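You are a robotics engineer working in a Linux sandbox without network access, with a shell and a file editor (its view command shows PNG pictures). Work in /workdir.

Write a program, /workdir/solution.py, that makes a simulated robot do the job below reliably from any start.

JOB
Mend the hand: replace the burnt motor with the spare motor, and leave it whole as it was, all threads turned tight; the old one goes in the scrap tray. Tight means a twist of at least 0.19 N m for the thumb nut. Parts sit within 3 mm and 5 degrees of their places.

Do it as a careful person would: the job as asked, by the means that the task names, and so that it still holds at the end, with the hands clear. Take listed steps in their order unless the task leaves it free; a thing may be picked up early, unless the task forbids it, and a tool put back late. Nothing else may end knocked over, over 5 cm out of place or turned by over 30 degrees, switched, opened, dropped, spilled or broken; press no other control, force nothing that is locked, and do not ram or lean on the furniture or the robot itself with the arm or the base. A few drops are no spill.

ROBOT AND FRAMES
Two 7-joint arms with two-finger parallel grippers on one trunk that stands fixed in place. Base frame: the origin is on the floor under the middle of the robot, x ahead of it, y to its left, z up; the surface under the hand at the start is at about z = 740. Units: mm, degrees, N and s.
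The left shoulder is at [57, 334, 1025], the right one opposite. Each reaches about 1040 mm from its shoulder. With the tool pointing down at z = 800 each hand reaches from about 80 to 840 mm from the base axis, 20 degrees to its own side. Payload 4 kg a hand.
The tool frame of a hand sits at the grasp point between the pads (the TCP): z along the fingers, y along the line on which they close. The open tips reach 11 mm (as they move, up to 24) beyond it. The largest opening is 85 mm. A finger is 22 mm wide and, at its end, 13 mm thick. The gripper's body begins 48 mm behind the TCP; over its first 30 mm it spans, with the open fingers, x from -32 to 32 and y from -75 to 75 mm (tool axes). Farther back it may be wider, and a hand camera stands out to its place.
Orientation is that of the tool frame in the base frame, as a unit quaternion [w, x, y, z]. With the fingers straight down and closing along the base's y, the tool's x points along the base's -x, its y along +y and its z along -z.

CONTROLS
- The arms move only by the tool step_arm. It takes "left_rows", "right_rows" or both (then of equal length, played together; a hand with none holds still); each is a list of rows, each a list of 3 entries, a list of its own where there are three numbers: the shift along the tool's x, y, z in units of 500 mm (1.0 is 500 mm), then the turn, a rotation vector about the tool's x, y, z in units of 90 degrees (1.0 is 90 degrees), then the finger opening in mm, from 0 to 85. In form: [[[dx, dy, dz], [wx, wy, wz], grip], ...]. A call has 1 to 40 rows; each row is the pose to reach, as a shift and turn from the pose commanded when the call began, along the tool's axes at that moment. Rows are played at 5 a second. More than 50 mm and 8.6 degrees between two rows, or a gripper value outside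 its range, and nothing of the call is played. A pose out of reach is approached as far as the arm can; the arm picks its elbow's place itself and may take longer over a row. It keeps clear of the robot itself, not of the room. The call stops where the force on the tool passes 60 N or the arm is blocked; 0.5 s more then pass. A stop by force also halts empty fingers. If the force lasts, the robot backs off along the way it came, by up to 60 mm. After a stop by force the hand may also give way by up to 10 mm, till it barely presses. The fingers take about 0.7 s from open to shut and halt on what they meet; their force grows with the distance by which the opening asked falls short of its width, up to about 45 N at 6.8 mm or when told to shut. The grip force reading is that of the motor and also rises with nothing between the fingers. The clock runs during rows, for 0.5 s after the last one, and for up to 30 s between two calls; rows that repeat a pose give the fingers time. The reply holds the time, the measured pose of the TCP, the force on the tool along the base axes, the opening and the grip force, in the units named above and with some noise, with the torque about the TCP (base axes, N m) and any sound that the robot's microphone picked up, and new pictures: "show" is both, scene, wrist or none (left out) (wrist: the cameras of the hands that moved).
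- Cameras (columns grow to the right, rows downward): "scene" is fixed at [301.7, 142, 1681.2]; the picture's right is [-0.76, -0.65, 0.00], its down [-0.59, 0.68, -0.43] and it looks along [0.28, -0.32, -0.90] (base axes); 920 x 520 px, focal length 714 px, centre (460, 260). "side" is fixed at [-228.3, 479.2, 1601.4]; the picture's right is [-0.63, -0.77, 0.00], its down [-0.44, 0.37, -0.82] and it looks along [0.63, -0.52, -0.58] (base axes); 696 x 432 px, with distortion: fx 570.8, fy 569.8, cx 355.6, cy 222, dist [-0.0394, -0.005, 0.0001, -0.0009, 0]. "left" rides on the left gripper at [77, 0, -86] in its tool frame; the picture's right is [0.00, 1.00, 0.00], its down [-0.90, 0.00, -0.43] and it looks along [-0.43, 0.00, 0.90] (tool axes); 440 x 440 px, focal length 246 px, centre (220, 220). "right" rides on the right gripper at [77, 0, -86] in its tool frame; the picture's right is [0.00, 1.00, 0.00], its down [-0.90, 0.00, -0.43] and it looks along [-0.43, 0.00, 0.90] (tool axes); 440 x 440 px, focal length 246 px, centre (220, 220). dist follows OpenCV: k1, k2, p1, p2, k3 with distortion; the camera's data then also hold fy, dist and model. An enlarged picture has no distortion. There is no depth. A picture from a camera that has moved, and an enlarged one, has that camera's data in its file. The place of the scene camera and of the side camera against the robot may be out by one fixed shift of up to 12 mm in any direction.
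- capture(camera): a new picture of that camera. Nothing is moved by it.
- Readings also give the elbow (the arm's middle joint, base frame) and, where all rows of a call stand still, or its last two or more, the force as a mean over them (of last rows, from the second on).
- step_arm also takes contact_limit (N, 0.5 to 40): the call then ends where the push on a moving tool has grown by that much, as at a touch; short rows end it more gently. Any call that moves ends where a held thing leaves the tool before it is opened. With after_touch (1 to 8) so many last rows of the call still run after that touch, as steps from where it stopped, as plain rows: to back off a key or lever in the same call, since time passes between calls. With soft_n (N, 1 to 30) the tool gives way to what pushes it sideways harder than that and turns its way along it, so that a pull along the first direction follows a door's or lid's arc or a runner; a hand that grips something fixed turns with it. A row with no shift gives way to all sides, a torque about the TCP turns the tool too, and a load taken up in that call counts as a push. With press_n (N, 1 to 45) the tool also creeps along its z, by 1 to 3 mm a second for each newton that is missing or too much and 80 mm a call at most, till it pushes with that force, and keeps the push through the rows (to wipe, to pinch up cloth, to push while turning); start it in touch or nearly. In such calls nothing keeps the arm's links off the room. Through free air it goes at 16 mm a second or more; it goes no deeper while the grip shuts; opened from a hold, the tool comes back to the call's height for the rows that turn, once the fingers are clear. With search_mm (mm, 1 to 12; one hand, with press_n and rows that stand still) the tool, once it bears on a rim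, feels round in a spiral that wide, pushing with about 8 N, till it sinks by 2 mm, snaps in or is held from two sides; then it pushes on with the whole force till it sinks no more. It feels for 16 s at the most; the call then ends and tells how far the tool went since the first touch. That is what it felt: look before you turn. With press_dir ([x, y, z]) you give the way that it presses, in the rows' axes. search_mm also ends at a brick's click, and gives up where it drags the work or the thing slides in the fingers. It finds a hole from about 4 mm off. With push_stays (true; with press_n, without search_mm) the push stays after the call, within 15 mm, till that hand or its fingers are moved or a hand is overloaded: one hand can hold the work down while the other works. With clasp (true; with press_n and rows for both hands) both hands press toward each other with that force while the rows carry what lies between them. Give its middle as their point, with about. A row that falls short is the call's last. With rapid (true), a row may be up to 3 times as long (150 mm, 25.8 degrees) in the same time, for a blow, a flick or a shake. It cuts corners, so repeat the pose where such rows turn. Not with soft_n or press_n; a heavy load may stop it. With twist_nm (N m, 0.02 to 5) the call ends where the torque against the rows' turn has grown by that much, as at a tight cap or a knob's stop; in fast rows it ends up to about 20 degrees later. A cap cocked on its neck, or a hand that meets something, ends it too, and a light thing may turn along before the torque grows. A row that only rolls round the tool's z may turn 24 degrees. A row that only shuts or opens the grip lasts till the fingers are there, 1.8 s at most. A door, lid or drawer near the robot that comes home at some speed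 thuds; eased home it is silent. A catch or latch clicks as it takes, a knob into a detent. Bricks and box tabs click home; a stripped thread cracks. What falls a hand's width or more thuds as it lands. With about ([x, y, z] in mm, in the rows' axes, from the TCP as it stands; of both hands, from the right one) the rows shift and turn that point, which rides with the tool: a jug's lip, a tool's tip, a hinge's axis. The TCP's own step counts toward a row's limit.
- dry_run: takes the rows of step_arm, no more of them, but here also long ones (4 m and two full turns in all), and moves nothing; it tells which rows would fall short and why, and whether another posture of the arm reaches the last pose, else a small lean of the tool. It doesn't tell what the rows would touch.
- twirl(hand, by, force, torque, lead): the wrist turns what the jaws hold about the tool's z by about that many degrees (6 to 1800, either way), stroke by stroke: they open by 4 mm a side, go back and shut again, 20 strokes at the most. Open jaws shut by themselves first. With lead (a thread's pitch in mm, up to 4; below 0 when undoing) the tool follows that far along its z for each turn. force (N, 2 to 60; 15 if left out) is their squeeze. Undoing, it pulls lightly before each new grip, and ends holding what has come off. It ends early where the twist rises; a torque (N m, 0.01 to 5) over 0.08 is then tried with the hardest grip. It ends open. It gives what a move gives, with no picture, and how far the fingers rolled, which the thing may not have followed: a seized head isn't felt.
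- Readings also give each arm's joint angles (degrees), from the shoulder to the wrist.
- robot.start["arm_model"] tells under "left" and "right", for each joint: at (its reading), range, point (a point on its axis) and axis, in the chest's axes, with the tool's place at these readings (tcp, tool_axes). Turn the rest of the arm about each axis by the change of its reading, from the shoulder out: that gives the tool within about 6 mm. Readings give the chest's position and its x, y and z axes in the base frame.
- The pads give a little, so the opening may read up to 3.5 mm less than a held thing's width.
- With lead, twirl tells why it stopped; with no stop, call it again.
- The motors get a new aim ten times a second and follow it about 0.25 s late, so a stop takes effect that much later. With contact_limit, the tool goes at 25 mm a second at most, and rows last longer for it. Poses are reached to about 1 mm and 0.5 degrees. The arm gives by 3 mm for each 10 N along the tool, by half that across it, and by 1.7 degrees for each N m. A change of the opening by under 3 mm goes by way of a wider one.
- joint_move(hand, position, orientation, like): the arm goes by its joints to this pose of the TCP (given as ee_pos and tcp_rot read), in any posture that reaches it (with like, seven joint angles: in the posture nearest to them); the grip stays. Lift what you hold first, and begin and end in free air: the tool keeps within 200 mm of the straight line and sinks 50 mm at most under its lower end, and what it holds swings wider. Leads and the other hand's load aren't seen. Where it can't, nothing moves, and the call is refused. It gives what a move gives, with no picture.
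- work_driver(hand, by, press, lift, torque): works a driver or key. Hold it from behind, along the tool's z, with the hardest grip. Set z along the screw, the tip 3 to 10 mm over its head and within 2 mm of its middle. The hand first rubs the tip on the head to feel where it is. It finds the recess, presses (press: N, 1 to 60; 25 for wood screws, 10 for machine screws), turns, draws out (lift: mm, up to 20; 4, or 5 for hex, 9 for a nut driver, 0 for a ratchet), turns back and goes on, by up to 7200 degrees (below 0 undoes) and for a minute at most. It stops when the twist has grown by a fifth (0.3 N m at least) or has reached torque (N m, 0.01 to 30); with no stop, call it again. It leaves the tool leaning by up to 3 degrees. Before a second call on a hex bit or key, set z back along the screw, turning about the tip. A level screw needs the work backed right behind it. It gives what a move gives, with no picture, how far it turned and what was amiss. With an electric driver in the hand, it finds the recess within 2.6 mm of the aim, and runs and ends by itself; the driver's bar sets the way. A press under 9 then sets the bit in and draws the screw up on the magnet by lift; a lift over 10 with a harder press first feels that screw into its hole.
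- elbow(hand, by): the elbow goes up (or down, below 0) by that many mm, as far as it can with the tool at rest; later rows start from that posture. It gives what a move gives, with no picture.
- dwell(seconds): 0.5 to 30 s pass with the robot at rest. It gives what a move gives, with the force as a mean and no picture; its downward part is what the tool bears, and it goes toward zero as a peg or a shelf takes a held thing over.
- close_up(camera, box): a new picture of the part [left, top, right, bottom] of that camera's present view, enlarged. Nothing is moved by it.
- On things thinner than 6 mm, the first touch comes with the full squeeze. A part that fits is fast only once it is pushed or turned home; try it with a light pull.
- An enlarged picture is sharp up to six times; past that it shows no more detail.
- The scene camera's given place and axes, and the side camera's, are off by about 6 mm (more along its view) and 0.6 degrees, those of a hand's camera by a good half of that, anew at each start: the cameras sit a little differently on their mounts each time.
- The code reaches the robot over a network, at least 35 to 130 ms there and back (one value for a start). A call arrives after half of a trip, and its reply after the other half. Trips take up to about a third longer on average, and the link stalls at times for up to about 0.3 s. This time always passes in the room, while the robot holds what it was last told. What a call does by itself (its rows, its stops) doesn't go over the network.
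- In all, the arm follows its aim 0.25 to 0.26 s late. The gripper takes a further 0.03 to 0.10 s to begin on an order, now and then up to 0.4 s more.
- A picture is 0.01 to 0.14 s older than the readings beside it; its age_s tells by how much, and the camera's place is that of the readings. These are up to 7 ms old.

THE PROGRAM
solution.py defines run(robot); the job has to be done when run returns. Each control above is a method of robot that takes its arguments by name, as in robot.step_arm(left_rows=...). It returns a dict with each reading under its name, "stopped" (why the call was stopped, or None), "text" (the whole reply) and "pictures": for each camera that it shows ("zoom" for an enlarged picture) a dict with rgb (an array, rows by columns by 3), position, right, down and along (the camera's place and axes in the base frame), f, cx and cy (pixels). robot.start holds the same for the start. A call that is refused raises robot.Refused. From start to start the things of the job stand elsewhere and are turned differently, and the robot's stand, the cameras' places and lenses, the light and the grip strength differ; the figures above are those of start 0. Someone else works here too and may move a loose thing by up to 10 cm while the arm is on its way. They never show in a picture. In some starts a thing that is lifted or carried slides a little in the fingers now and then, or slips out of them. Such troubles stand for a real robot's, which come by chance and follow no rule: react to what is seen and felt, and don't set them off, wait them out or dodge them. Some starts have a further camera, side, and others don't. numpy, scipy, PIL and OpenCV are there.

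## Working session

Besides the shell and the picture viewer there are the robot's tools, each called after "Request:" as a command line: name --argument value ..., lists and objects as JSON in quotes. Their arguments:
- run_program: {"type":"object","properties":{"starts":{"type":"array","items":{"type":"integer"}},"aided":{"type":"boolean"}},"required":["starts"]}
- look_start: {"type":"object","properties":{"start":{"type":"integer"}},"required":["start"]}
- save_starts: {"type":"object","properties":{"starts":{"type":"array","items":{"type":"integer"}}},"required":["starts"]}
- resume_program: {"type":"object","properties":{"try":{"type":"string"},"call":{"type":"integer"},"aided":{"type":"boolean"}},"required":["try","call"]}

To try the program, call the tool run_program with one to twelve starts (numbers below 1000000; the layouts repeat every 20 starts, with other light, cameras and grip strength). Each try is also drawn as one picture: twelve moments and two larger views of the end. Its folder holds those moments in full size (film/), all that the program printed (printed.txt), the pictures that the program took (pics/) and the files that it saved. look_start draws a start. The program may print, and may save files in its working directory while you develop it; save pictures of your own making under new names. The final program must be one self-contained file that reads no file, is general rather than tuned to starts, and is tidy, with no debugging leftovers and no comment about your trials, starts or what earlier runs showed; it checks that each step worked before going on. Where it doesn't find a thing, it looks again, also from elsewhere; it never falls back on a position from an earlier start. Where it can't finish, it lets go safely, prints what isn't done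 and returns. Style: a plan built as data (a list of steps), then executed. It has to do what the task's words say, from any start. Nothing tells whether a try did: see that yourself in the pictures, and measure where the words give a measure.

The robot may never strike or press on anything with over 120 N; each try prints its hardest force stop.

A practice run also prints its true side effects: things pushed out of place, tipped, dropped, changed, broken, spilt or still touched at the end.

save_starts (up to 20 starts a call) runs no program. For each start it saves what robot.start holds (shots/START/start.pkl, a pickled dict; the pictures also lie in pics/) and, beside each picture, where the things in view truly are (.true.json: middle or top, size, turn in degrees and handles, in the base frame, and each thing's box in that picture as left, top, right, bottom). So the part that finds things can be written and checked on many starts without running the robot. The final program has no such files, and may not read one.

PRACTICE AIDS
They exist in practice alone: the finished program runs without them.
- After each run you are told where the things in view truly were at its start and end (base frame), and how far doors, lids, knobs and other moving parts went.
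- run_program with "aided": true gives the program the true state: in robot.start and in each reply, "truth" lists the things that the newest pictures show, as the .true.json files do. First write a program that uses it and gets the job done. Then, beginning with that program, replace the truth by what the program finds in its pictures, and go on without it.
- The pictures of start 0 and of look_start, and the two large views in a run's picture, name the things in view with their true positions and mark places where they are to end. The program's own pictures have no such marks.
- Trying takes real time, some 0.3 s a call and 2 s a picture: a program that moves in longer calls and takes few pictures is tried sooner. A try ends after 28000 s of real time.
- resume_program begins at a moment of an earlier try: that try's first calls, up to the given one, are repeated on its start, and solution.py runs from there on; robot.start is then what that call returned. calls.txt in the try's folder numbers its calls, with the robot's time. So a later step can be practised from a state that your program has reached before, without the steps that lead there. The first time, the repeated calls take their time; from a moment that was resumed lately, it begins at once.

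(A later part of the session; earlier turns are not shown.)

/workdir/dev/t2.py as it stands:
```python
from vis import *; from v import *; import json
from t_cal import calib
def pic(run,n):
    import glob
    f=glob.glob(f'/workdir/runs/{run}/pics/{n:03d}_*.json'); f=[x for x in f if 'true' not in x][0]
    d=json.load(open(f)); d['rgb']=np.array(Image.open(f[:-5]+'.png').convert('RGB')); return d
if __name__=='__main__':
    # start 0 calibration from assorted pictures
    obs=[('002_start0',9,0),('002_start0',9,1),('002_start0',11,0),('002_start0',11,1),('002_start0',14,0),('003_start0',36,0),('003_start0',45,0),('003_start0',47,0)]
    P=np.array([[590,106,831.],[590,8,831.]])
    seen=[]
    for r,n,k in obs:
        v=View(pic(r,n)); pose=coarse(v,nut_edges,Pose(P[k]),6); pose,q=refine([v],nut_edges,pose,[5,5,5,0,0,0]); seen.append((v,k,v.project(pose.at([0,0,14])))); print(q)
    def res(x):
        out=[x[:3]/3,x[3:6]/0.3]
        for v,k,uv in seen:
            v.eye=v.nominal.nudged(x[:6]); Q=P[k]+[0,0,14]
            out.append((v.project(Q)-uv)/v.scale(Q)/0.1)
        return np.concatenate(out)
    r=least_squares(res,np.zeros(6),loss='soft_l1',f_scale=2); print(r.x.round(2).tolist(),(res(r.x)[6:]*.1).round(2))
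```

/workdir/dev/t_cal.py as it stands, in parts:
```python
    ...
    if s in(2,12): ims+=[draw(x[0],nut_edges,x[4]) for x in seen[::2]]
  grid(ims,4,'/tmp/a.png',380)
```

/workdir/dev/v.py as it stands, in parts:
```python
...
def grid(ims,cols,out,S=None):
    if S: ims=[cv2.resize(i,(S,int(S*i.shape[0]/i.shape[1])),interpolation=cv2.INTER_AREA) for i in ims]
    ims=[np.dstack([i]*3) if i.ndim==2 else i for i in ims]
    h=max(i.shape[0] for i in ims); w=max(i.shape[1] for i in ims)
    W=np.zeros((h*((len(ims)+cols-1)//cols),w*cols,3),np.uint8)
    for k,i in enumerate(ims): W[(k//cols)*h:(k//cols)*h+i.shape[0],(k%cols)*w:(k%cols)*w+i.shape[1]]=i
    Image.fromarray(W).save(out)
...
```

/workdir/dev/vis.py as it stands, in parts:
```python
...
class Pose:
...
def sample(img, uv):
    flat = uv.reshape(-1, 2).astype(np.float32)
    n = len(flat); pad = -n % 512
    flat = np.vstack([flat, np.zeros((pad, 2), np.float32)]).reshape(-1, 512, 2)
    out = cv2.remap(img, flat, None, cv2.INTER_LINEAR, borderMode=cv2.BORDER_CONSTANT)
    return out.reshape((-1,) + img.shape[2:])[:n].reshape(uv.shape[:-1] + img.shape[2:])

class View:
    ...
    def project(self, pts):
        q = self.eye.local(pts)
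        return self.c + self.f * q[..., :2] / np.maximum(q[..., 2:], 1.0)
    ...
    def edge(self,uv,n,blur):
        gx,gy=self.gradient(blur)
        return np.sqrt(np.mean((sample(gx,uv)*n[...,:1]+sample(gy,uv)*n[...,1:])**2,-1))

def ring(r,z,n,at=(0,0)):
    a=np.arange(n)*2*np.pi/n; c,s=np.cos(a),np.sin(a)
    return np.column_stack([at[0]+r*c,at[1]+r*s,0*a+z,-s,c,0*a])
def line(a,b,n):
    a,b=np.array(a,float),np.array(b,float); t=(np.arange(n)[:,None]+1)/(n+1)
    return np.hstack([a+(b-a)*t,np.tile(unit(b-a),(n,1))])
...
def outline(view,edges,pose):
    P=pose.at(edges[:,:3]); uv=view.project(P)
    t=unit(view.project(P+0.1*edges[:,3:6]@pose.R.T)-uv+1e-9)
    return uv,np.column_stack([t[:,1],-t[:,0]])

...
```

```bash
cd /workdir/dev; cat >> vis.py <<'E'
def rect(a,b,z,step=1.5,inset=1.5):
    n,m=int(2*a/step),int(2*b/step)
    return np.vstack([line([-a+inset,s*b,z],[a-inset,s*b,z],n) for s in (1,-1)]+[line([s*a,-b+inset,z],[s*a,b-inset,z],m) for s in (1,-1)])
E
cat > t3.py <<'E'
from t2 import *
from scipy.optimize import minimize
E0=np.array([1.24,0.64,-2.33,-0.17,-0.1,-0.11])
def V(n,run='007_start0'): return View(pic(run,n),E0)
def opt(views,model,x0,names):
    def f(x,blur):
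        t=0
        for v in views:
            e=model(x,v.eye.p); uv,n=outline(v,e,Pose([0,0,0])); g=v.edge(uv,n,blur); t-=np.mean(g/(g+.2))
        return t
    x=np.array(x0,float)
    for blur in (5,2.5,1.2):
        x=minimize(f,x,args=(blur,),method='Nelder-Mead',options=dict(initial_simplex=np.vstack([x,x+np.eye(len(x))*blur*0.1]),xatol=0.01,fatol=1e-5,maxiter=2000)).x
    print({k:round(float(a),2) for k,a in zip(names.split(),x)},round(f(x,1.2)/len(views),2)); return x
def mv(e,x,y): e=e.copy(); e[:,0]+=x; e[:,1]+=y; return e
if __name__=='__main__':
    print('pocket'); opt([V(175),V(178),V(180)],lambda x,e:mv(rect(x[2],x[3],x[4]),x[0],x[1]),[566,64,10,18,786],'x y a b z')
    print('hub'); opt([V(135)],lambda x,e:np.vstack([ring(x[2],824,40,x[:2]),ring(x[3],824,30,x[:2])]),[566,55,6.7,3.2],'x y r rb')
    opt([V(150)],lambda x,e:np.vstack([ring(x[2],752,40,x[:2]),ring(x[3],752,30,x[:2])]),[470,260,6.7,3.2],'x y r rb')
    print('motor'); opt([V(154)],lambda x,e:mv(rect(x[2],x[3],812),x[0],x[1]),[566,64,9,17],'x y a b')
    opt([V(154)],lambda x,e:np.vstack([ring(x[0],812.3,12,(x[1],x[2])),ring(x[0],812.3,12,(x[3],x[2]))]),[1.2,560.5,77.5,571.5],'r x1 y x2')
    opt([V(154),V(158)],lambda x,e:ring(x[0],x[3],16,(x[1],x[2])),[1.7,566,55,821],'r x y z')
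    print('handle'); opt([V(114),V(9,'002_start0'),V(11,'002_start0'),V(16,'002_start0')],lambda x,e:mv(rect(x[2],x[3],x[4],inset=3),x[0],x[1]),[590,57,7,18,849],'x y a b z')
    opt([V(131)],lambda x,e:np.vstack([ring(x[0],744,16,(x[1],x[2])),ring(x[0],744,16,(x[1],x[3]))]),[3.75,600,251,349],'r x y1 y2')
    # gear teeth
    v=V(150); ims=[]
    for z in (746,747,748):
        g=np.arange(-15,15,0.075); P=np.stack(list(np.meshgrid(470+g,260.3+g))+[np.full((len(g),len(g)),z)],-1)
        im=sample(v.rgb,v.project(P)); 
        for r in (6.7,10,12.3): cv2.circle(im,(200,200),int(r/0.075),(0,255,0),1)
        ims.append(im)
    grid(ims,3,'/tmp/a.png')
E
python3 t3.py
```

```text
pocket
{'x': 566.19, 'y': 64.86, 'a': 9.38, 'b': 16.77, 'z': 789.84} -0.54
hub
{'x': 566.15, 'y': 55.14, 'r': 6.89, 'rb': 3.31} -0.64
{'x': 469.66, 'y': 260.14, 'r': 6.9, 'rb': 3.32} -0.55
motor
{'x': 566.09, 'y': 63.35, 'a': 8.95, 'b': 16.86} -0.63
{'r': 1.13, 'x1': 560.57, 'y': 76.44, 'x2': 571.57} -0.66
{'r': 1.97, 'x': 565.38, 'y': 54.52, 'z': 821.88} -0.54
handle
{'x': 589.75, 'y': 57.16, 'a': 6.71, 'b': 17.56, 'z': 848.31} -0.62
{'r': 2.58, 'x': 599.96, 'y1': 250.42, 'y2': 350.04} -0.15
```

View /tmp/a.png

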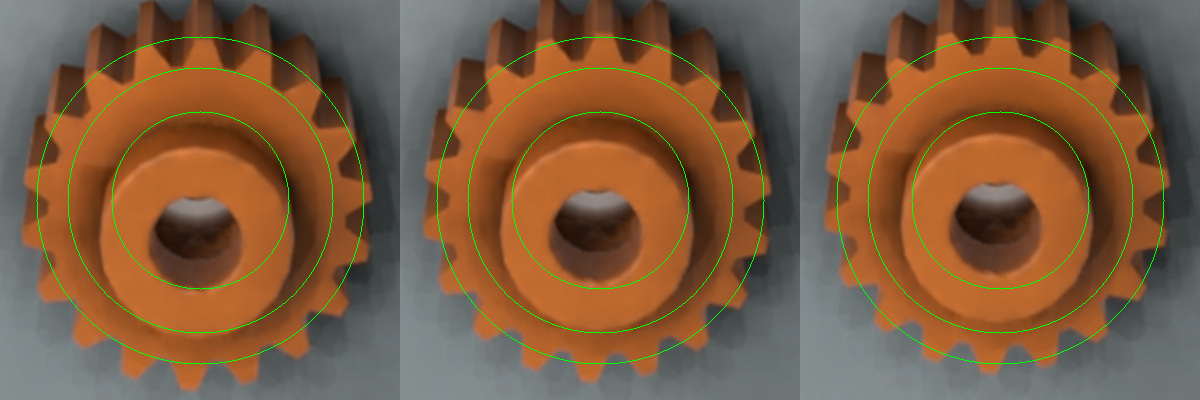

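```bash
cd /workdir; ls; ls dev runs; cat dev/base.py
```

```text
dev
dump.py
pics
runs
shots
solution.py
start0
dev:
base.py
mont.py
t2.py
t3.py
t_cal.py
t_cov.py
v.py
vis.py

runs:
002_start0
003_start0
004_start0
005_start0
006_start0
007_start0
008_start0
009_start1
009_start10
009_start12
009_start14
009_start17
009_start18
009_start2
009_start5
import numpy as np, cv2, pickle, re, time
from scipy.spatial.transform import Rotation as Rot
def quat_R(q):
    return Rot.from_quat([q[1], q[2], q[3], q[0]]).as_matrix()
def turn(v): return Rot.from_rotvec(v,degrees=True).as_matrix()
def rotvec(R): return Rot.from_matrix(R).as_rotvec(degrees=True)
def wrap(a,period=360): return (a+period/2)%period-period/2
def down(yaw=0.0, tilt=0.0):
    return turn([0,0,yaw]) @ np.diag([-1.0, 1.0, -1.0]) @ turn([0,tilt,0])
def swing(a,b):
    c=np.cross(a,b); n=np.linalg.norm(c)
    return np.zeros(3) if n<1e-9 else c/n*np.degrees(np.arctan2(n,a@b))
class Arm:
    def __init__(s, robot, side):
        s.robot=robot; s.side=side; s.take(robot.start); s.grip=min(85,s.w); s.sync()
        s.shoulder=np.array([57,334 if side=='left' else -334,1025.])
    def take(s,r):
        s.last=r
        s.p=np.array(r[s.side+'_ee_pos'],float); s.R=quat_R(r[s.side+'_tcp_rot']); s.w=r[s.side+'_width']; s.q=r[s.side+'_joint angles']
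        s.F=np.array(r.get(s.side+'_mean force',r[s.side+'_contact_force'])); s.T=np.array(r[s.side+'_torque']); return r
    def sync(s):
        s.cp=s.p.copy(); s.cR=s.R.copy(); s.n=1
    def play(s,poses,g,**kw):
        rows=[[list(s.cR.T@(p-s.cp)/500),list(rotvec(s.cR.T@R)/90),g] for p,R in poses]
        moved=np.linalg.norm(poses[-1][0]-s.cp)>5
        s.grip=g
        r=s.take(s.robot.step_arm(**{s.side+'_rows':rows},**kw))
        s.cp,s.cR=poses[-1]
        if r['stopped'] or 'press_n' in kw or np.linalg.norm(s.p-s.cp)>6 or np.linalg.norm(rotvec(s.R@s.cR.T))>2: s.sync()
        elif moved and np.linalg.norm(s.F)<2.5:
            s.n=min(s.n+1,6); s.cp=s.cp+(s.p-s.cp)/s.n; s.cR=turn(rotvec(s.R@s.cR.T)/s.n)@s.cR
        return r
    def az(s,p,R):
        d=p-310*R[:,2]-s.shoulder; return np.degrees(np.arctan2(d[1],d[0]))
    def move(s,p=None,R=None,grip=None,step=40,hold=0,**kw):
        p=s.cp if p is None else np.array(p,float); R=s.cR if R is None else R
        g=s.grip if grip is None else grip
        p0,R0=s.cp,s.cR
        sw=swing(R0[:,2],R[:,2]); roll=rotvec((turn(sw)@R0).T@R)[2]
        q=s.q[6]+roll+s.az(p,R)-s.az(p0,R0)
        if abs(q)>180 and abs(roll)>20: roll+=wrap(q)-q
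        n=int(max(1,np.ceil(np.linalg.norm(p-p0)/step),np.ceil(np.hypot(np.linalg.norm(sw),roll)/8)))
        poses=[(p0+(p-p0)*t,turn(sw*t)@R0@turn([0,0,roll*t])) for t in np.arange(1,n+1)/n]+[(p,R)]*hold
        size=20 if abs(roll)>160 else 40
        for i in range(0,len(poses),size):
            r=s.play(poses[i:i+size],g,**kw)
            if r['stopped']: break
        return r
    def roll(s,deg,dz=0,grip=None,step=23,hold=0,**kw):
        g=s.grip if grip is None else grip
        n=int(np.ceil(abs(deg)/step))
        rows=[[[0,0,dz*(i+1)/n/500],[0,0,deg*(i+1)/n/90],g] for i in range(n)]
        rows+= [rows[-1]]*hold
        r=s.take(s.robot.step_arm(**{s.side+'_rows':rows},**kw)); s.grip=g
        guess=deg
        if r['stopped']:
            m=re.search(r'row (\d+)',r['stopped'])
            if m: guess=deg*min(int(m.group(1)),n)/n
        s.rolled=guess+wrap(Rot.from_matrix(s.cR.T@s.R).as_euler('ZYX',degrees=True)[0]-guess)
        s.cp=s.cp+s.cR[:,2]*dz; s.cR=s.cR@turn([0,0,deg])
        if r['stopped'] or 'press_n' in kw or abs(s.rolled-deg)>2: s.sync()
        return r
    def jaws(s,g):
        s.move(grip=g)
    def err(s):
        return np.round(s.p-s.cp,1).tolist(), np.round(rotvec(s.R@s.cR.T),1).tolist()
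    def rep(s,tag=''):
        r=s.last;k=s.side
        print(tag,'t',r['time_s'],'pos',r[k+'_ee_pos'],'e',*s.err(),'q7',s.q[6],'F',s.F.tolist(),'T',r[k+'_torque'],'w',r[k+'_width'],r[k+'_grasp_force'],[re.sub(r'\(left hand\)|stopped in ','',e)[:70] for e in extra(r)])
    def cam(s):
        return s.robot.capture(camera=s.side)['pictures'][s.side]
    def zoom(s,P,mm,cam=None):
        T=s.p+s.R@np.array([77,0,-86.]); a=s.R@np.array([-.431,0,.902]); rt=s.R@np.array([0,1.,0]); 
        cam=dict(position=T,along=a,right=rt,down=np.cross(a,rt),f=245.9,cx=220,cy=220)
        half=min(219,max(36.7,245.9*mm/((np.array(P)-T)@a)))
        return s.robot.close_up(camera=s.side,box=box_at(cam,P,half))
def extra(r):
    skip=('time_s','left_','right_','chest','left joints','right joints')
    return [l for l in r['text'].split('\n') if not l.startswith(skip)]
def project(cam,P):
    d=np.asarray(P,float)-cam['position']
    z=d@cam['along']
    return np.stack([cam['cx']+cam['f']*(d@cam['right'])/z, cam['cy']+cam['f']*(d@cam['down'])/z],-1)
def box_at(cam,P,half):
    u,v=project(cam,P)
    u=np.clip(u,half,440-half); v=np.clip(v,half,440-half)
    return [int(u-half),int(v-half),int(u+half),int(v+half)]
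def truth(robot,name):
    r=robot.capture(camera='scene')
    print([(t['name'],t.get('centre'),t.get('yaw'),t.get('tilt')) for t in r['truth'] if name in t['name']])
def go(L,p,yaw,z=900,grip=None):
    if L.cp[2]<z-2: L.move([L.cp[0],L.cp[1],z],down(yaw_of(L)))
    L.move([p[0],p[1],max(z,p[2])],down(yaw),grip=grip)
    if p[2]<z: L.move(p,down(yaw))
def yaw_of(L): return np.degrees(np.arctan2(-L.cR[1,0],-L.cR[0,0]))
def undo(L,x,y):
    go(L,[x,y,880],0,grip=28)
    L.roll(150-L.q[6]); y0=yaw_of(L)
    L.move([x,y,858],down(y0),step=4,contact_limit=5); L.rep('down')
    for i in range(10):
        L.jaws(0 if i==0 else 18); 
        L.roll(-320,-320/360)
        if i>=5:
            L.move(L.cp+[0,0,5],step=1,contact_limit=4); L.rep('pull %d'%i)
            if not L.last['stopped']: break
        L.move([x,y,858+(i+1)*320/360],down(yaw_of(L)),grip=28)
        L.roll(320); 
    L.move(L.cp+[0,0,20],step=4,contact_limit=5); L.rep('lift')
def put(L,p,yaw,opening,tag):
    go(L,[p[0],p[1],p[2]+8],yaw)
    L.move([p[0],p[1],p[2]-6],step=2,contact_limit=3); L.rep('put '+tag)
    L.zoom(L.p+[0,0,-18],30)
    L.jaws(opening)
    L.move(L.cp+[0,0,40])
```

```bash
cd /workdir; cat dev/vis.py; cat dev/t_cal.py; cat dev/v.py; cat dev/t2.py | head -40; cat dev/mont.py
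```

```text
import cv2
import numpy as np
from scipy.optimize import least_squares
from scipy.spatial.transform import Rotation
UP=np.array([0,0,1.])
def turn(v): return Rotation.from_rotvec(v, degrees=True).as_matrix()
def rotvec(R): return Rotation.from_matrix(R).as_rotvec(degrees=True)
def spin(a): return turn([0,0,a])
def wrap(a, period=360.0): return (a + period / 2) % period - period / 2
def unit(v): return v/np.linalg.norm(v,axis=-1,keepdims=True)

class Pose:
    def __init__(self, p, R=None):
        self.p = np.array(p, float); self.R = np.eye(3) if R is None else R
    def __matmul__(self, o): return Pose(self.at(o.p), self.R @ o.R)
    def at(self, pts): return np.asarray(pts, float) @ self.R.T + self.p
    def local(self, pts): return (np.asarray(pts, float) - self.p) @ self.R
    def inv(self): return Pose(-self.R.T @ self.p, self.R.T)
    def nudged(self, d): return self @ Pose(d[:3], turn(d[3:]))
    @property
    def yaw(self): return np.degrees(np.arctan2(self.R[1, 0], self.R[0, 0]))
    @property
    def tilt(self): return np.degrees(np.arccos(np.clip(abs(self.R[2, 2]),0,1)))

def sample(img, uv):
    flat = uv.reshape(-1, 2).astype(np.float32)
    n = len(flat); pad = -n % 512
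    flat = np.vstack([flat, np.zeros((pad, 2), np.float32)]).reshape(-1, 512, 2)
    out = cv2.remap(img, flat, None, cv2.INTER_LINEAR, borderMode=cv2.BORDER_CONSTANT)
    return out.reshape((-1,) + img.shape[2:])[:n].reshape(uv.shape[:-1] + img.shape[2:])

class View:
    def __init__(self, pic, error=np.zeros(6)):
        self.rgb = np.asarray(pic['rgb']); self.f = float(pic['f']); self.c = np.array([pic['cx'], pic['cy']], float)-0.5
        R=Rotation.from_matrix(np.column_stack([pic['right'], pic['down'], pic['along']])).as_matrix()
        self.nominal = Pose(pic['position'], R)
        self.eye = self.nominal.nudged(error)
        self.size=np.array(self.rgb.shape[1::-1]); self._grad={}
    def project(self, pts):
        q = self.eye.local(pts)
        return self.c + self.f * q[..., :2] / np.maximum(q[..., 2:], 1.0)
    def ground(self, uv, z):
        uv=np.asarray(uv,float)
        d = np.concatenate([(uv - self.c) / self.f, np.ones(uv.shape[:-1] + (1,))], -1) @ self.eye.R.T
        return self.eye.p + d * ((z - self.eye.p[2]) / np.minimum(d[..., 2:],-1e-3))
    def scale(self,p): return self.f/self.eye.local(p)[2]
    def inside(self,uv,m=2): return np.all((uv>=m)&(uv<=self.size-1-m),-1)
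    def gradient(self,blur):
        if blur not in self._grad:
            img=cv2.GaussianBlur(np.log(self.rgb.astype(np.float32)+25),(0,0),blur)
            self._grad[blur]=[cv2.Sobel(img,cv2.CV_32F,1-k,k,scale=blur/8*2.5) for k in (0,1)]
        return self._grad[blur]
    def edge(self,uv,n,blur):
        gx,gy=self.gradient(blur)
        return np.sqrt(np.mean((sample(gx,uv)*n[...,:1]+sample(gy,uv)*n[...,1:])**2,-1))

def ring(r,z,n,at=(0,0)):
    a=np.arange(n)*2*np.pi/n; c,s=np.cos(a),np.sin(a)
    return np.column_stack([at[0]+r*c,at[1]+r*s,0*a+z,-s,c,0*a])
def line(a,b,n):
    a,b=np.array(a,float),np.array(b,float); t=(np.arange(n)[:,None]+1)/(n+1)
    return np.hstack([a+(b-a)*t,np.tile(unit(b-a),(n,1))])
def facing(e,eye,sign=1,margin=0.25):
    out=np.column_stack([e[:,4],-e[:,3]]); to=unit(eye-e[:,:3])
    return e[sign*np.sum(out*to[:,:2],1)>margin]
def nut_edges(eye):
    return np.vstack([ring(11.3,14,60),ring(3.4,14,24),facing(ring(11.4,4,60),eye)])

def outline(view,edges,pose):
    P=pose.at(edges[:,:3]); uv=view.project(P)
    t=unit(view.project(P+0.1*edges[:,3:6]@pose.R.T)-uv+1e-9)
    return uv,np.column_stack([t[:,1],-t[:,0]])

def coarse(view,model,pose,reach,yaws=(0,)):
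    s=view.scale(pose.p); blur=max(1.0,round(0.3*s*2)/2)
    g=np.arange(-reach*s,reach*s+1,blur*1.3); shifts=np.stack(np.meshgrid(g,g),-1).reshape(-1,1,2)
    best=(-1,pose)
    for a in yaws:
        trial=pose@Pose([0,0,0],spin(a))
        edges=model(trial.local(view.eye.p)); uv,n=outline(view,edges,trial)
        e=view.edge(uv+shifts,n,blur); score=np.mean(e/(e+0.15),1); k=np.argmax(score)
        if score[k]>best[0]:
            mid=trial.at(edges[:,:3].mean(0))
            best=(score[k],Pose(trial.p+view.ground(view.project(mid)+shifts[k,0],mid[2])-mid,trial.R))
    return best[1]

def refine(views,model,pose,spread,reaches=(1.2,0.8,0.5,0.4)):
    spread=np.maximum(np.array(spread,float),1e-3); d=np.zeros(6)
    for reach in reaches:
        now=pose.nudged(d); found=[]; total=0
        for v in views:
            edges=model(now.local(v.eye.p)); uv,n=outline(v,edges,now); s=v.scale(now.p)
            ok=v.inside(uv,4); edges,uv,n=edges[ok],uv[ok],n[ok]; total+=len(ok)
            if not len(uv): continue
            r=max(reach*s,2.0); g=np.linspace(-r,r,25)
            e=v.edge(uv[:,None]+g[:,None]*n[:,None],n[:,None],1.2)
            peak=(e[:,1:-1]>=e[:,:-2])&(e[:,1:-1]>e[:,2:])
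            k=np.argmax(peak*e[:,1:-1]*np.exp(-(g[1:-1]/r)**2),1)+1; i=np.arange(len(k))
            a,b,c=e[i,k-1],e[i,k],e[i,k+1]
            off=g[k]+(g[1]-g[0])*np.clip((a-c)/np.minimum(2*(a-2*b+c),-1e-9),-.5,.5)
            ok=peak[i,k-1]&(b>0.025)
            found.append((v,edges[ok,:3],(uv+off[:,None]*n)[ok],n[ok],np.sqrt(b[ok]/(b[ok]+0.1)),s))
        if sum(len(f[1]) for f in found)<8: return pose,0.0
        def gaps(x):
            p=pose.nudged(x)
            return np.concatenate([np.sum((v.project(p.at(P))-uv)*n,1)/s for v,P,uv,n,w,s in found])
        w=np.concatenate([f[4] for f in found])
        for _ in range(3):
            r=gaps(d); J=np.column_stack([(gaps(d+1e-3*e)-r)/1e-3 for e in np.eye(6)])
            W=(w/0.3)**2/(1+(r/(0.4*reach))**2)
            d=d-np.linalg.solve(J.T@(J*W[:,None])+np.diag(spread**-2),J.T@(W*r)+d/spread**2)
    return pose.nudged(d), np.sum(np.abs(gaps(d))<0.25)/total

def draw(v,model,pose,img=None):
    img=v.rgb.copy() if img is None else img
    for u in v.project(pose.at(model(pose.local(v.eye.p))[:,:3])):
        cv2.circle(img,tuple(int(x*16) for x in u),20,(0,255,0),-1,cv2.LINE_AA,4)
    return img
def rect(a,b,z,step=1.5,inset=1.5):
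    n,m=int(2*a/step),int(2*b/step)
    return np.vstack([line([-a+inset,s*b,z],[a-inset,s*b,z],n) for s in (1,-1)]+[line([s*a,-b+inset,z],[s*a,b-inset,z],m) for s in (1,-1)])
from vis import *; from v import *
import time
def calib(pics,guess):
    err=np.zeros(6); nuts=np.array(guess,float)
    for it,reach in enumerate((9,1.5)):
        seen=[]
        for k,p in enumerate(pics):
            v=View(p,err); pose=coarse(v,nut_edges,Pose(nuts[k%2]),reach)
            pose,q=refine([v],nut_edges,pose,[5,5,5,0,0,0])
            seen.append((v,k%2,v.project(pose.at([0,0,14])),q,pose))
        def res(x):
            out=[x[:3]/3,x[3:6]/0.3,[(np.linalg.norm(x[6:9]-x[9:12])-98)/0.05,(x[8]-x[11])/0.05]]
            for v,k,uv,q,_ in seen:
                v.eye=v.nominal.nudged(x[:6]); P=x[6+3*k:9+3*k]+[0,0,14]
                out.append((v.project(P)-uv)/v.scale(P)/0.1)
            return np.concatenate(out)
        r=least_squares(res,np.r_[err,nuts.ravel()],loss='soft_l1',f_scale=2); err=r.x[:6]; nuts=r.x[6:].reshape(2,3)
    return err,nuts,seen,res(r.x)[8:]*0.1
if __name__=='__main__':
  ims=[]
  for s in SS:
    d=data(s); c=np.array(d['truth']['gear guard']['centre']); g=np.array([[c[0],c[1]+49,831],[c[0],c[1]-49,831]])
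    t=time.time()
    err,nuts,seen,r=calib([p for t,p in d['pics'] if t=='cal'],g)
    print(s,err.round(2),(nuts-g).round(2).tolist(),'res',np.abs(r).max().round(2),r.std().round(2),'q',[round(x[3],2) for x in seen],'dz',[round(x[4].p[2]-831,1) for x in seen],round(time.time()-t,1))
    if s in(2,12): ims+=[draw(x[0],nut_edges,x[4]) for x in seen[::2]]
  grid(ims,4,'/tmp/a.png',380)
import pickle,numpy as np,cv2
from PIL import Image
def grid(ims,cols,out,S=None):
    if S: ims=[cv2.resize(i,(S,int(S*i.shape[0]/i.shape[1])),interpolation=cv2.INTER_AREA) for i in ims]
    ims=[np.dstack([i]*3) if i.ndim==2 else i for i in ims]
    h=max(i.shape[0] for i in ims); w=max(i.shape[1] for i in ims)
    W=np.zeros((h*((len(ims)+cols-1)//cols),w*cols,3),np.uint8)
    for k,i in enumerate(ims): W[(k//cols)*h:(k//cols)*h+i.shape[0],(k%cols)*w:(k%cols)*w+i.shape[1]]=i
    Image.fromarray(W).save(out)
def data(s): return pickle.load(open(f'/workdir/runs/009_start{s}/data.pkl','rb'))
SS=[1,2,5,10,12,14,17,18]
from vis import *; from v import *; import json
from t_cal import calib
def pic(run,n):
    import glob
    f=glob.glob(f'/workdir/runs/{run}/pics/{n:03d}_*.json'); f=[x for x in f if 'true' not in x][0]
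    d=json.load(open(f)); d['rgb']=np.array(Image.open(f[:-5]+'.png').convert('RGB')); return d
if __name__=='__main__':
    # start 0 calibration from assorted pictures
    obs=[('002_start0',9,0),('002_start0',9,1),('002_start0',11,0),('002_start0',11,1),('002_start0',14,0),('003_start0',36,0),('003_start0',45,0),('003_start0',47,0)]
    P=np.array([[590,106,831.],[590,8,831.]])
    seen=[]
    for r,n,k in obs:
        v=View(pic(r,n)); pose=coarse(v,nut_edges,Pose(P[k]),6); pose,q=refine([v],nut_edges,pose,[5,5,5,0,0,0]); seen.append((v,k,v.project(pose.at([0,0,14])))); print(q)
    def res(x):
        out=[x[:3]/3,x[3:6]/0.3]
        for v,k,uv in seen:
            v.eye=v.nominal.nudged(x[:6]); Q=P[k]+[0,0,14]
            out.append((v.project(Q)-uv)/v.scale(Q)/0.1)
        return np.concatenate(out)
    r=least_squares(res,np.zeros(6),loss='soft_l1',f_scale=2); print(r.x.round(2).tolist(),(res(r.x)[6:]*.1).round(2))
import sys
from PIL import Image, ImageDraw
import os
out=sys.argv[1]; cols=int(sys.argv[2]); fs=sys.argv[3:]
ims=[Image.open(f).convert('RGB') for f in fs]
S=int(os.environ.get('S',0))
if S: ims=[i.resize((S,int(S*i.height/i.width)),Image.LANCZOS) for i in ims]
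w=max(i.width for i in ims); h=max(i.height for i in ims)
W=Image.new('RGB',(w*cols,h*((len(ims)+cols-1)//cols)))
for k,(i,f) in enumerate(zip(ims,fs)):
    ImageDraw.Draw(i).text((3,3),os.path.basename(f)[:-4],fill=(255,255,0))
    W.paste(i,((k%cols)*w,(k//cols)*h))
W.save(out)
```

View /workdir/start0/pics/000_scene.png

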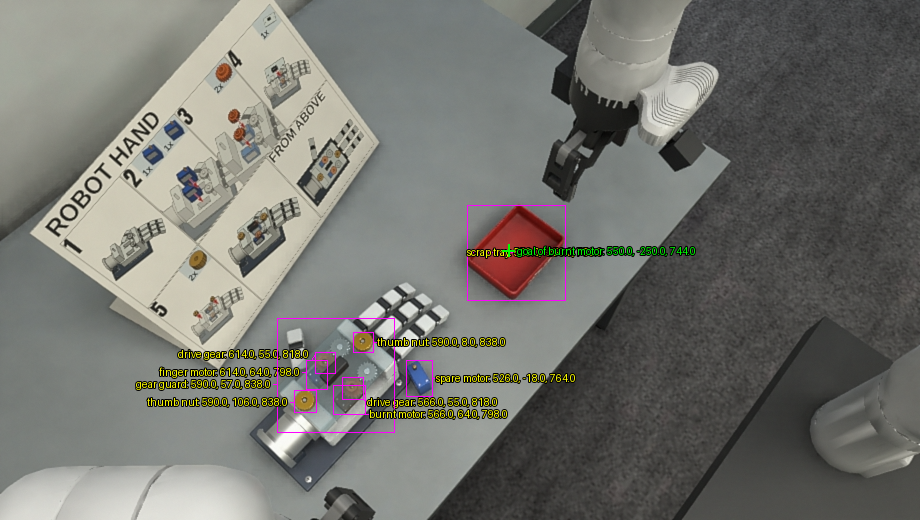

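```bash
cd /workdir; python3 - <<'E'
import json,glob,pickle
for s in range(20):
    T={}
    for f in glob.glob(f'shots/{s}/pics/*.true.json'):
        d=json.load(open(f))
        if s==0 and 'scene' in f: print(json.dumps(d)[:2500])
        L=d if isinstance(d,list) else d.get('things',d)
        for t in L: T.setdefault(t['name'],t)
    st=pickle.load(open(f'shots/{s}/start.pkl','rb'))
    print(s,{k[:5]:(v.get('centre') and [round(x) for x in v['centre'][:2]],v.get('yaw')) for k,v in T.items() if k in('gear guard','spare motor','scrap tray') or 'card' in k or 'leaf' in k},list(st['pictures']))
E
ls runs/007_start0 runs/007_start0/pics | head -120
```

```text
{"time_s": 0.0, "things": [{"name": "finger motor", "centre": [614.0, 64.0, 798.0], "size": [34.0, 18.0, 48.0], "yaw": -90.0, "tilt": 0, "foot_top_z": [774.0, 821.0], "box": [306, 360, 327, 389]}, {"name": "spare motor", "centre": [526.0, -18.0, 764.0], "size": [34.0, 18.0, 48.0], "yaw": -18.0, "tilt": 0, "foot_top_z": [740.0, 787.0], "box": [406, 360, 432, 396]}, {"name": "drive gear", "centre": [566.0, 55.0, 818.0], "size": [25.0, 24.0, 12.0], "yaw": -90.0, "tilt": 0, "foot_top_z": [812.0, 824.0], "box": [342, 377, 363, 399]}, {"name": "drive gear", "centre": [614.0, 55.0, 818.0], "size": [25.0, 24.0, 12.0], "yaw": -90.0, "tilt": 0, "foot_top_z": [812.0, 824.0], "box": [315, 352, 335, 373]}, {"name": "gear guard", "centre": [590.0, 57.0, 838.0], "size": [122.0, 84.0, 22.0], "yaw": -90.0, "tilt": 0, "foot_top_z": [827.0, 849.0], "box": [277, 318, 394, 432]}, {"name": "thumb nut", "centre": [590.0, 106.0, 838.0], "size": [23.0, 22.0, 14.0], "yaw": -90.0, "tilt": 0, "foot_top_z": [831.0, 845.0], "box": [294, 390, 316, 412]}, {"name": "thumb nut", "centre": [590.0, 8.0, 838.0], "size": [23.0, 22.0, 14.0], "yaw":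 -90.0, "tilt": 0, "foot_top_z": [831.0, 845.0], "box": [353, 332, 373, 352]}, {"name": "burnt motor", "centre": [566.0, 64.0, 798.0], "size": [34.0, 18.0, 48.0], "yaw": -90.0, "tilt": 0, "foot_top_z": [774.0, 821.0], "box": [333, 385, 365, 414]}, {"name": "scrap tray", "top": [550.0, -250.0, 744.0], "size": [112.0, 82.0], "yaw": -90.0}, {"name": "scrap tray", "centre": [550.0, -250.0, 753.0], "size": [120.0, 90.0, 26.0], "yaw": -90.0, "tilt": 0, "foot_top_z": [740.0, 766.0], "box": [467, 205, 565, 300]}]}
0 {'spare': ([526, -18], -18.0), 'gear ': ([590, 57], -90.0), 'scrap': (None, -90.0)} ['scene', 'right', 'left', 'side']
1 {'spare': ([554, 348], -171.0), 'gear ': ([590, 157], -90.0), 'scrap': (None, -90.0)} ['scene', 'right', 'left', 'side']
2 {'spare': ([395, 362], 126.0), 'gear ': ([540, 107], -90.0), 'scrap': (None, -90.0)} ['scene', 'right', 'left', 'side']
3 {'spare': ([451, 33], -54.0), 'gear ': ([590, 107], -90.0), 'scrap': (None, -90.0), 'leafl': ([826, 31], -104.0)} ['scene', 'right', 'left', 'side']
4 {'spare': ([427, 358], -157.0), 'gear ': ([490, 157], -90.0), 'scrap': (None, -90.0)} ['scene', 'right', 'left', 'side']
5 {'spare': ([784, 319], -30.0), 'gear ': ([690, 157], -90.0), 'scrap': (None, -90.0)} ['scene', 'right', 'left', 'side']
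6 {'spare': ([721, 205], 86.0), 'gear ': ([590, 107], -90.0), 'scrap': (None, -90.0)} ['scene', 'right', 'left', 'side']
7 {'spare': ([418, 152], -18.0), 'gear ': ([540, 157], -90.0), 'scrap': (None, -90.0)} ['scene', 'right', 'left', 'side']
8 {'spare': ([602, 180], 163.0), 'gear ': ([590, 7], -90.0), 'scrap': (None, -90.0)} ['scene', 'right', 'left', 'side']
9 {'spare': ([661, 237], 88.0), 'gear ': ([540, 107], -90.0), 'scrap': (None, -90.0)} ['scene', 'right', 'left', 'side']
10 {'spare': ([625, 174], 170.0), 'gear ': ([640, 7], -90.0), 'scrap': (None, -90.0)} ['scene', 'right', 'left', 'side']
11 {'spare': ([467, 60], -57.0), 'gear ': ([590, 7], -90.0), 'scrap': (None, -90.0)} ['scene', 'right', 'left', 'side']
12 {'spare': ([777, 118], 174.0), 'gear ': ([590, 7], -90.0), 'scrap': (None, -90.0)} ['scene', 'right', 'left', 'side']
13 {'spare': ([446, 92], -148.0), 'gear ': ([540, 157], -90.0), 'scrap': (None, -90.0), 'leafl': ([882, 230], -69.0)} ['scene', 'right', 'left', 'side']
14 {'spare': ([361, 238], -44.0), 'gear ': ([490, 57], -90.0), 'scrap': (None, -180.0), 'leafl': ([788, -78], -70.0)} ['scene', 'right', 'left', 'side']
15 {'spare': ([370, 488], -168.0), 'gear ': ([490, 207], -90.0), 'scrap': (None, -90.0), 'leafl': ([770, 273], -69.0)} ['scene', 'right', 'left', 'side']
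16 {'spare': ([627, 349], 175.0), 'gear ': ([490, 157], -90.0), 'scrap': (None, -90.0)} ['scene', 'right', 'left', 'side']
17 {'spare': ([639, 422], -87.0), 'gear ': ([640, 207], -90.0), 'scrap': (None, -90.0)} ['scene', 'right', 'left', 'side']
18 {'spare': ([823, 369], -133.0), 'gear ': ([690, 107], -90.0), 'scrap': (None, -90.0)} ['scene', 'right', 'left', 'side']
19 {'spare': ([702, 125], -102.0), 'gear ': ([590, 57], -90.0), 'scrap': (None, -90.0), 'leafl': ([859, 36], -97.0)} ['scene', 'right', 'left', 'side']
runs/007_start0:
calls.txt
film
film.png
pics
printed.txt
solution.py

runs/007_start0/pics:
000_left.json
000_left.png
000_right.json
000_right.png
000_scene.json
000_scene.png
000_side.json
000_side.png
055_zoom.json
055_zoom.png
058_zoom.json
058_zoom.png
108_zoom.json
108_zoom.png
111_zoom.json
111_zoom.png
114_zoom.json
114_zoom.png
118_zoom.json
118_zoom.png
119_left.json
119_left.png
121_zoom.json
121_zoom.png
122_left.json
122_left.png
127_zoom.json
127_zoom.png
131_zoom.json
131_zoom.png
135_zoom.json
135_zoom.png
136_zoom.json
136_zoom.png
139_zoom.json
139_zoom.png
141_zoom.json
141_zoom.png
147_zoom.json
147_zoom.png
150_zoom.json
150_zoom.png
154_zoom.json
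154_zoom.png
158_zoom.json
158_zoom.png
160_zoom.json
160_zoom.png
163_left.json
163_left.png
164_scene.json
164_scene.png
165_side.json
165_side.png
172_scene.json
172_scene.png
175_zoom.json
175_zoom.png
176_zoom.json
176_zoom.png
178_zoom.json
178_zoom.png
180_zoom.json
180_zoom.png
181_zoom.json
181_zoom.png
187_zoom.json
187_zoom.png
188_zoom.json
188_zoom.png
```

```bash
cd /workdir; S=460 python3 dev/mont.py /tmp/a.png 4 $(for s in $(seq 0 19); do echo shots/$s/pics/000_scene.png; done) 2>&1 | tail -3; ls shots/0/pics
```

```text
000_left.json
000_left.png
000_left.true.json
000_right.json
000_right.png
000_right.true.json
000_scene.json
000_scene.png
000_scene.true.json
000_side.json
000_side.png
000_side.true.json
```

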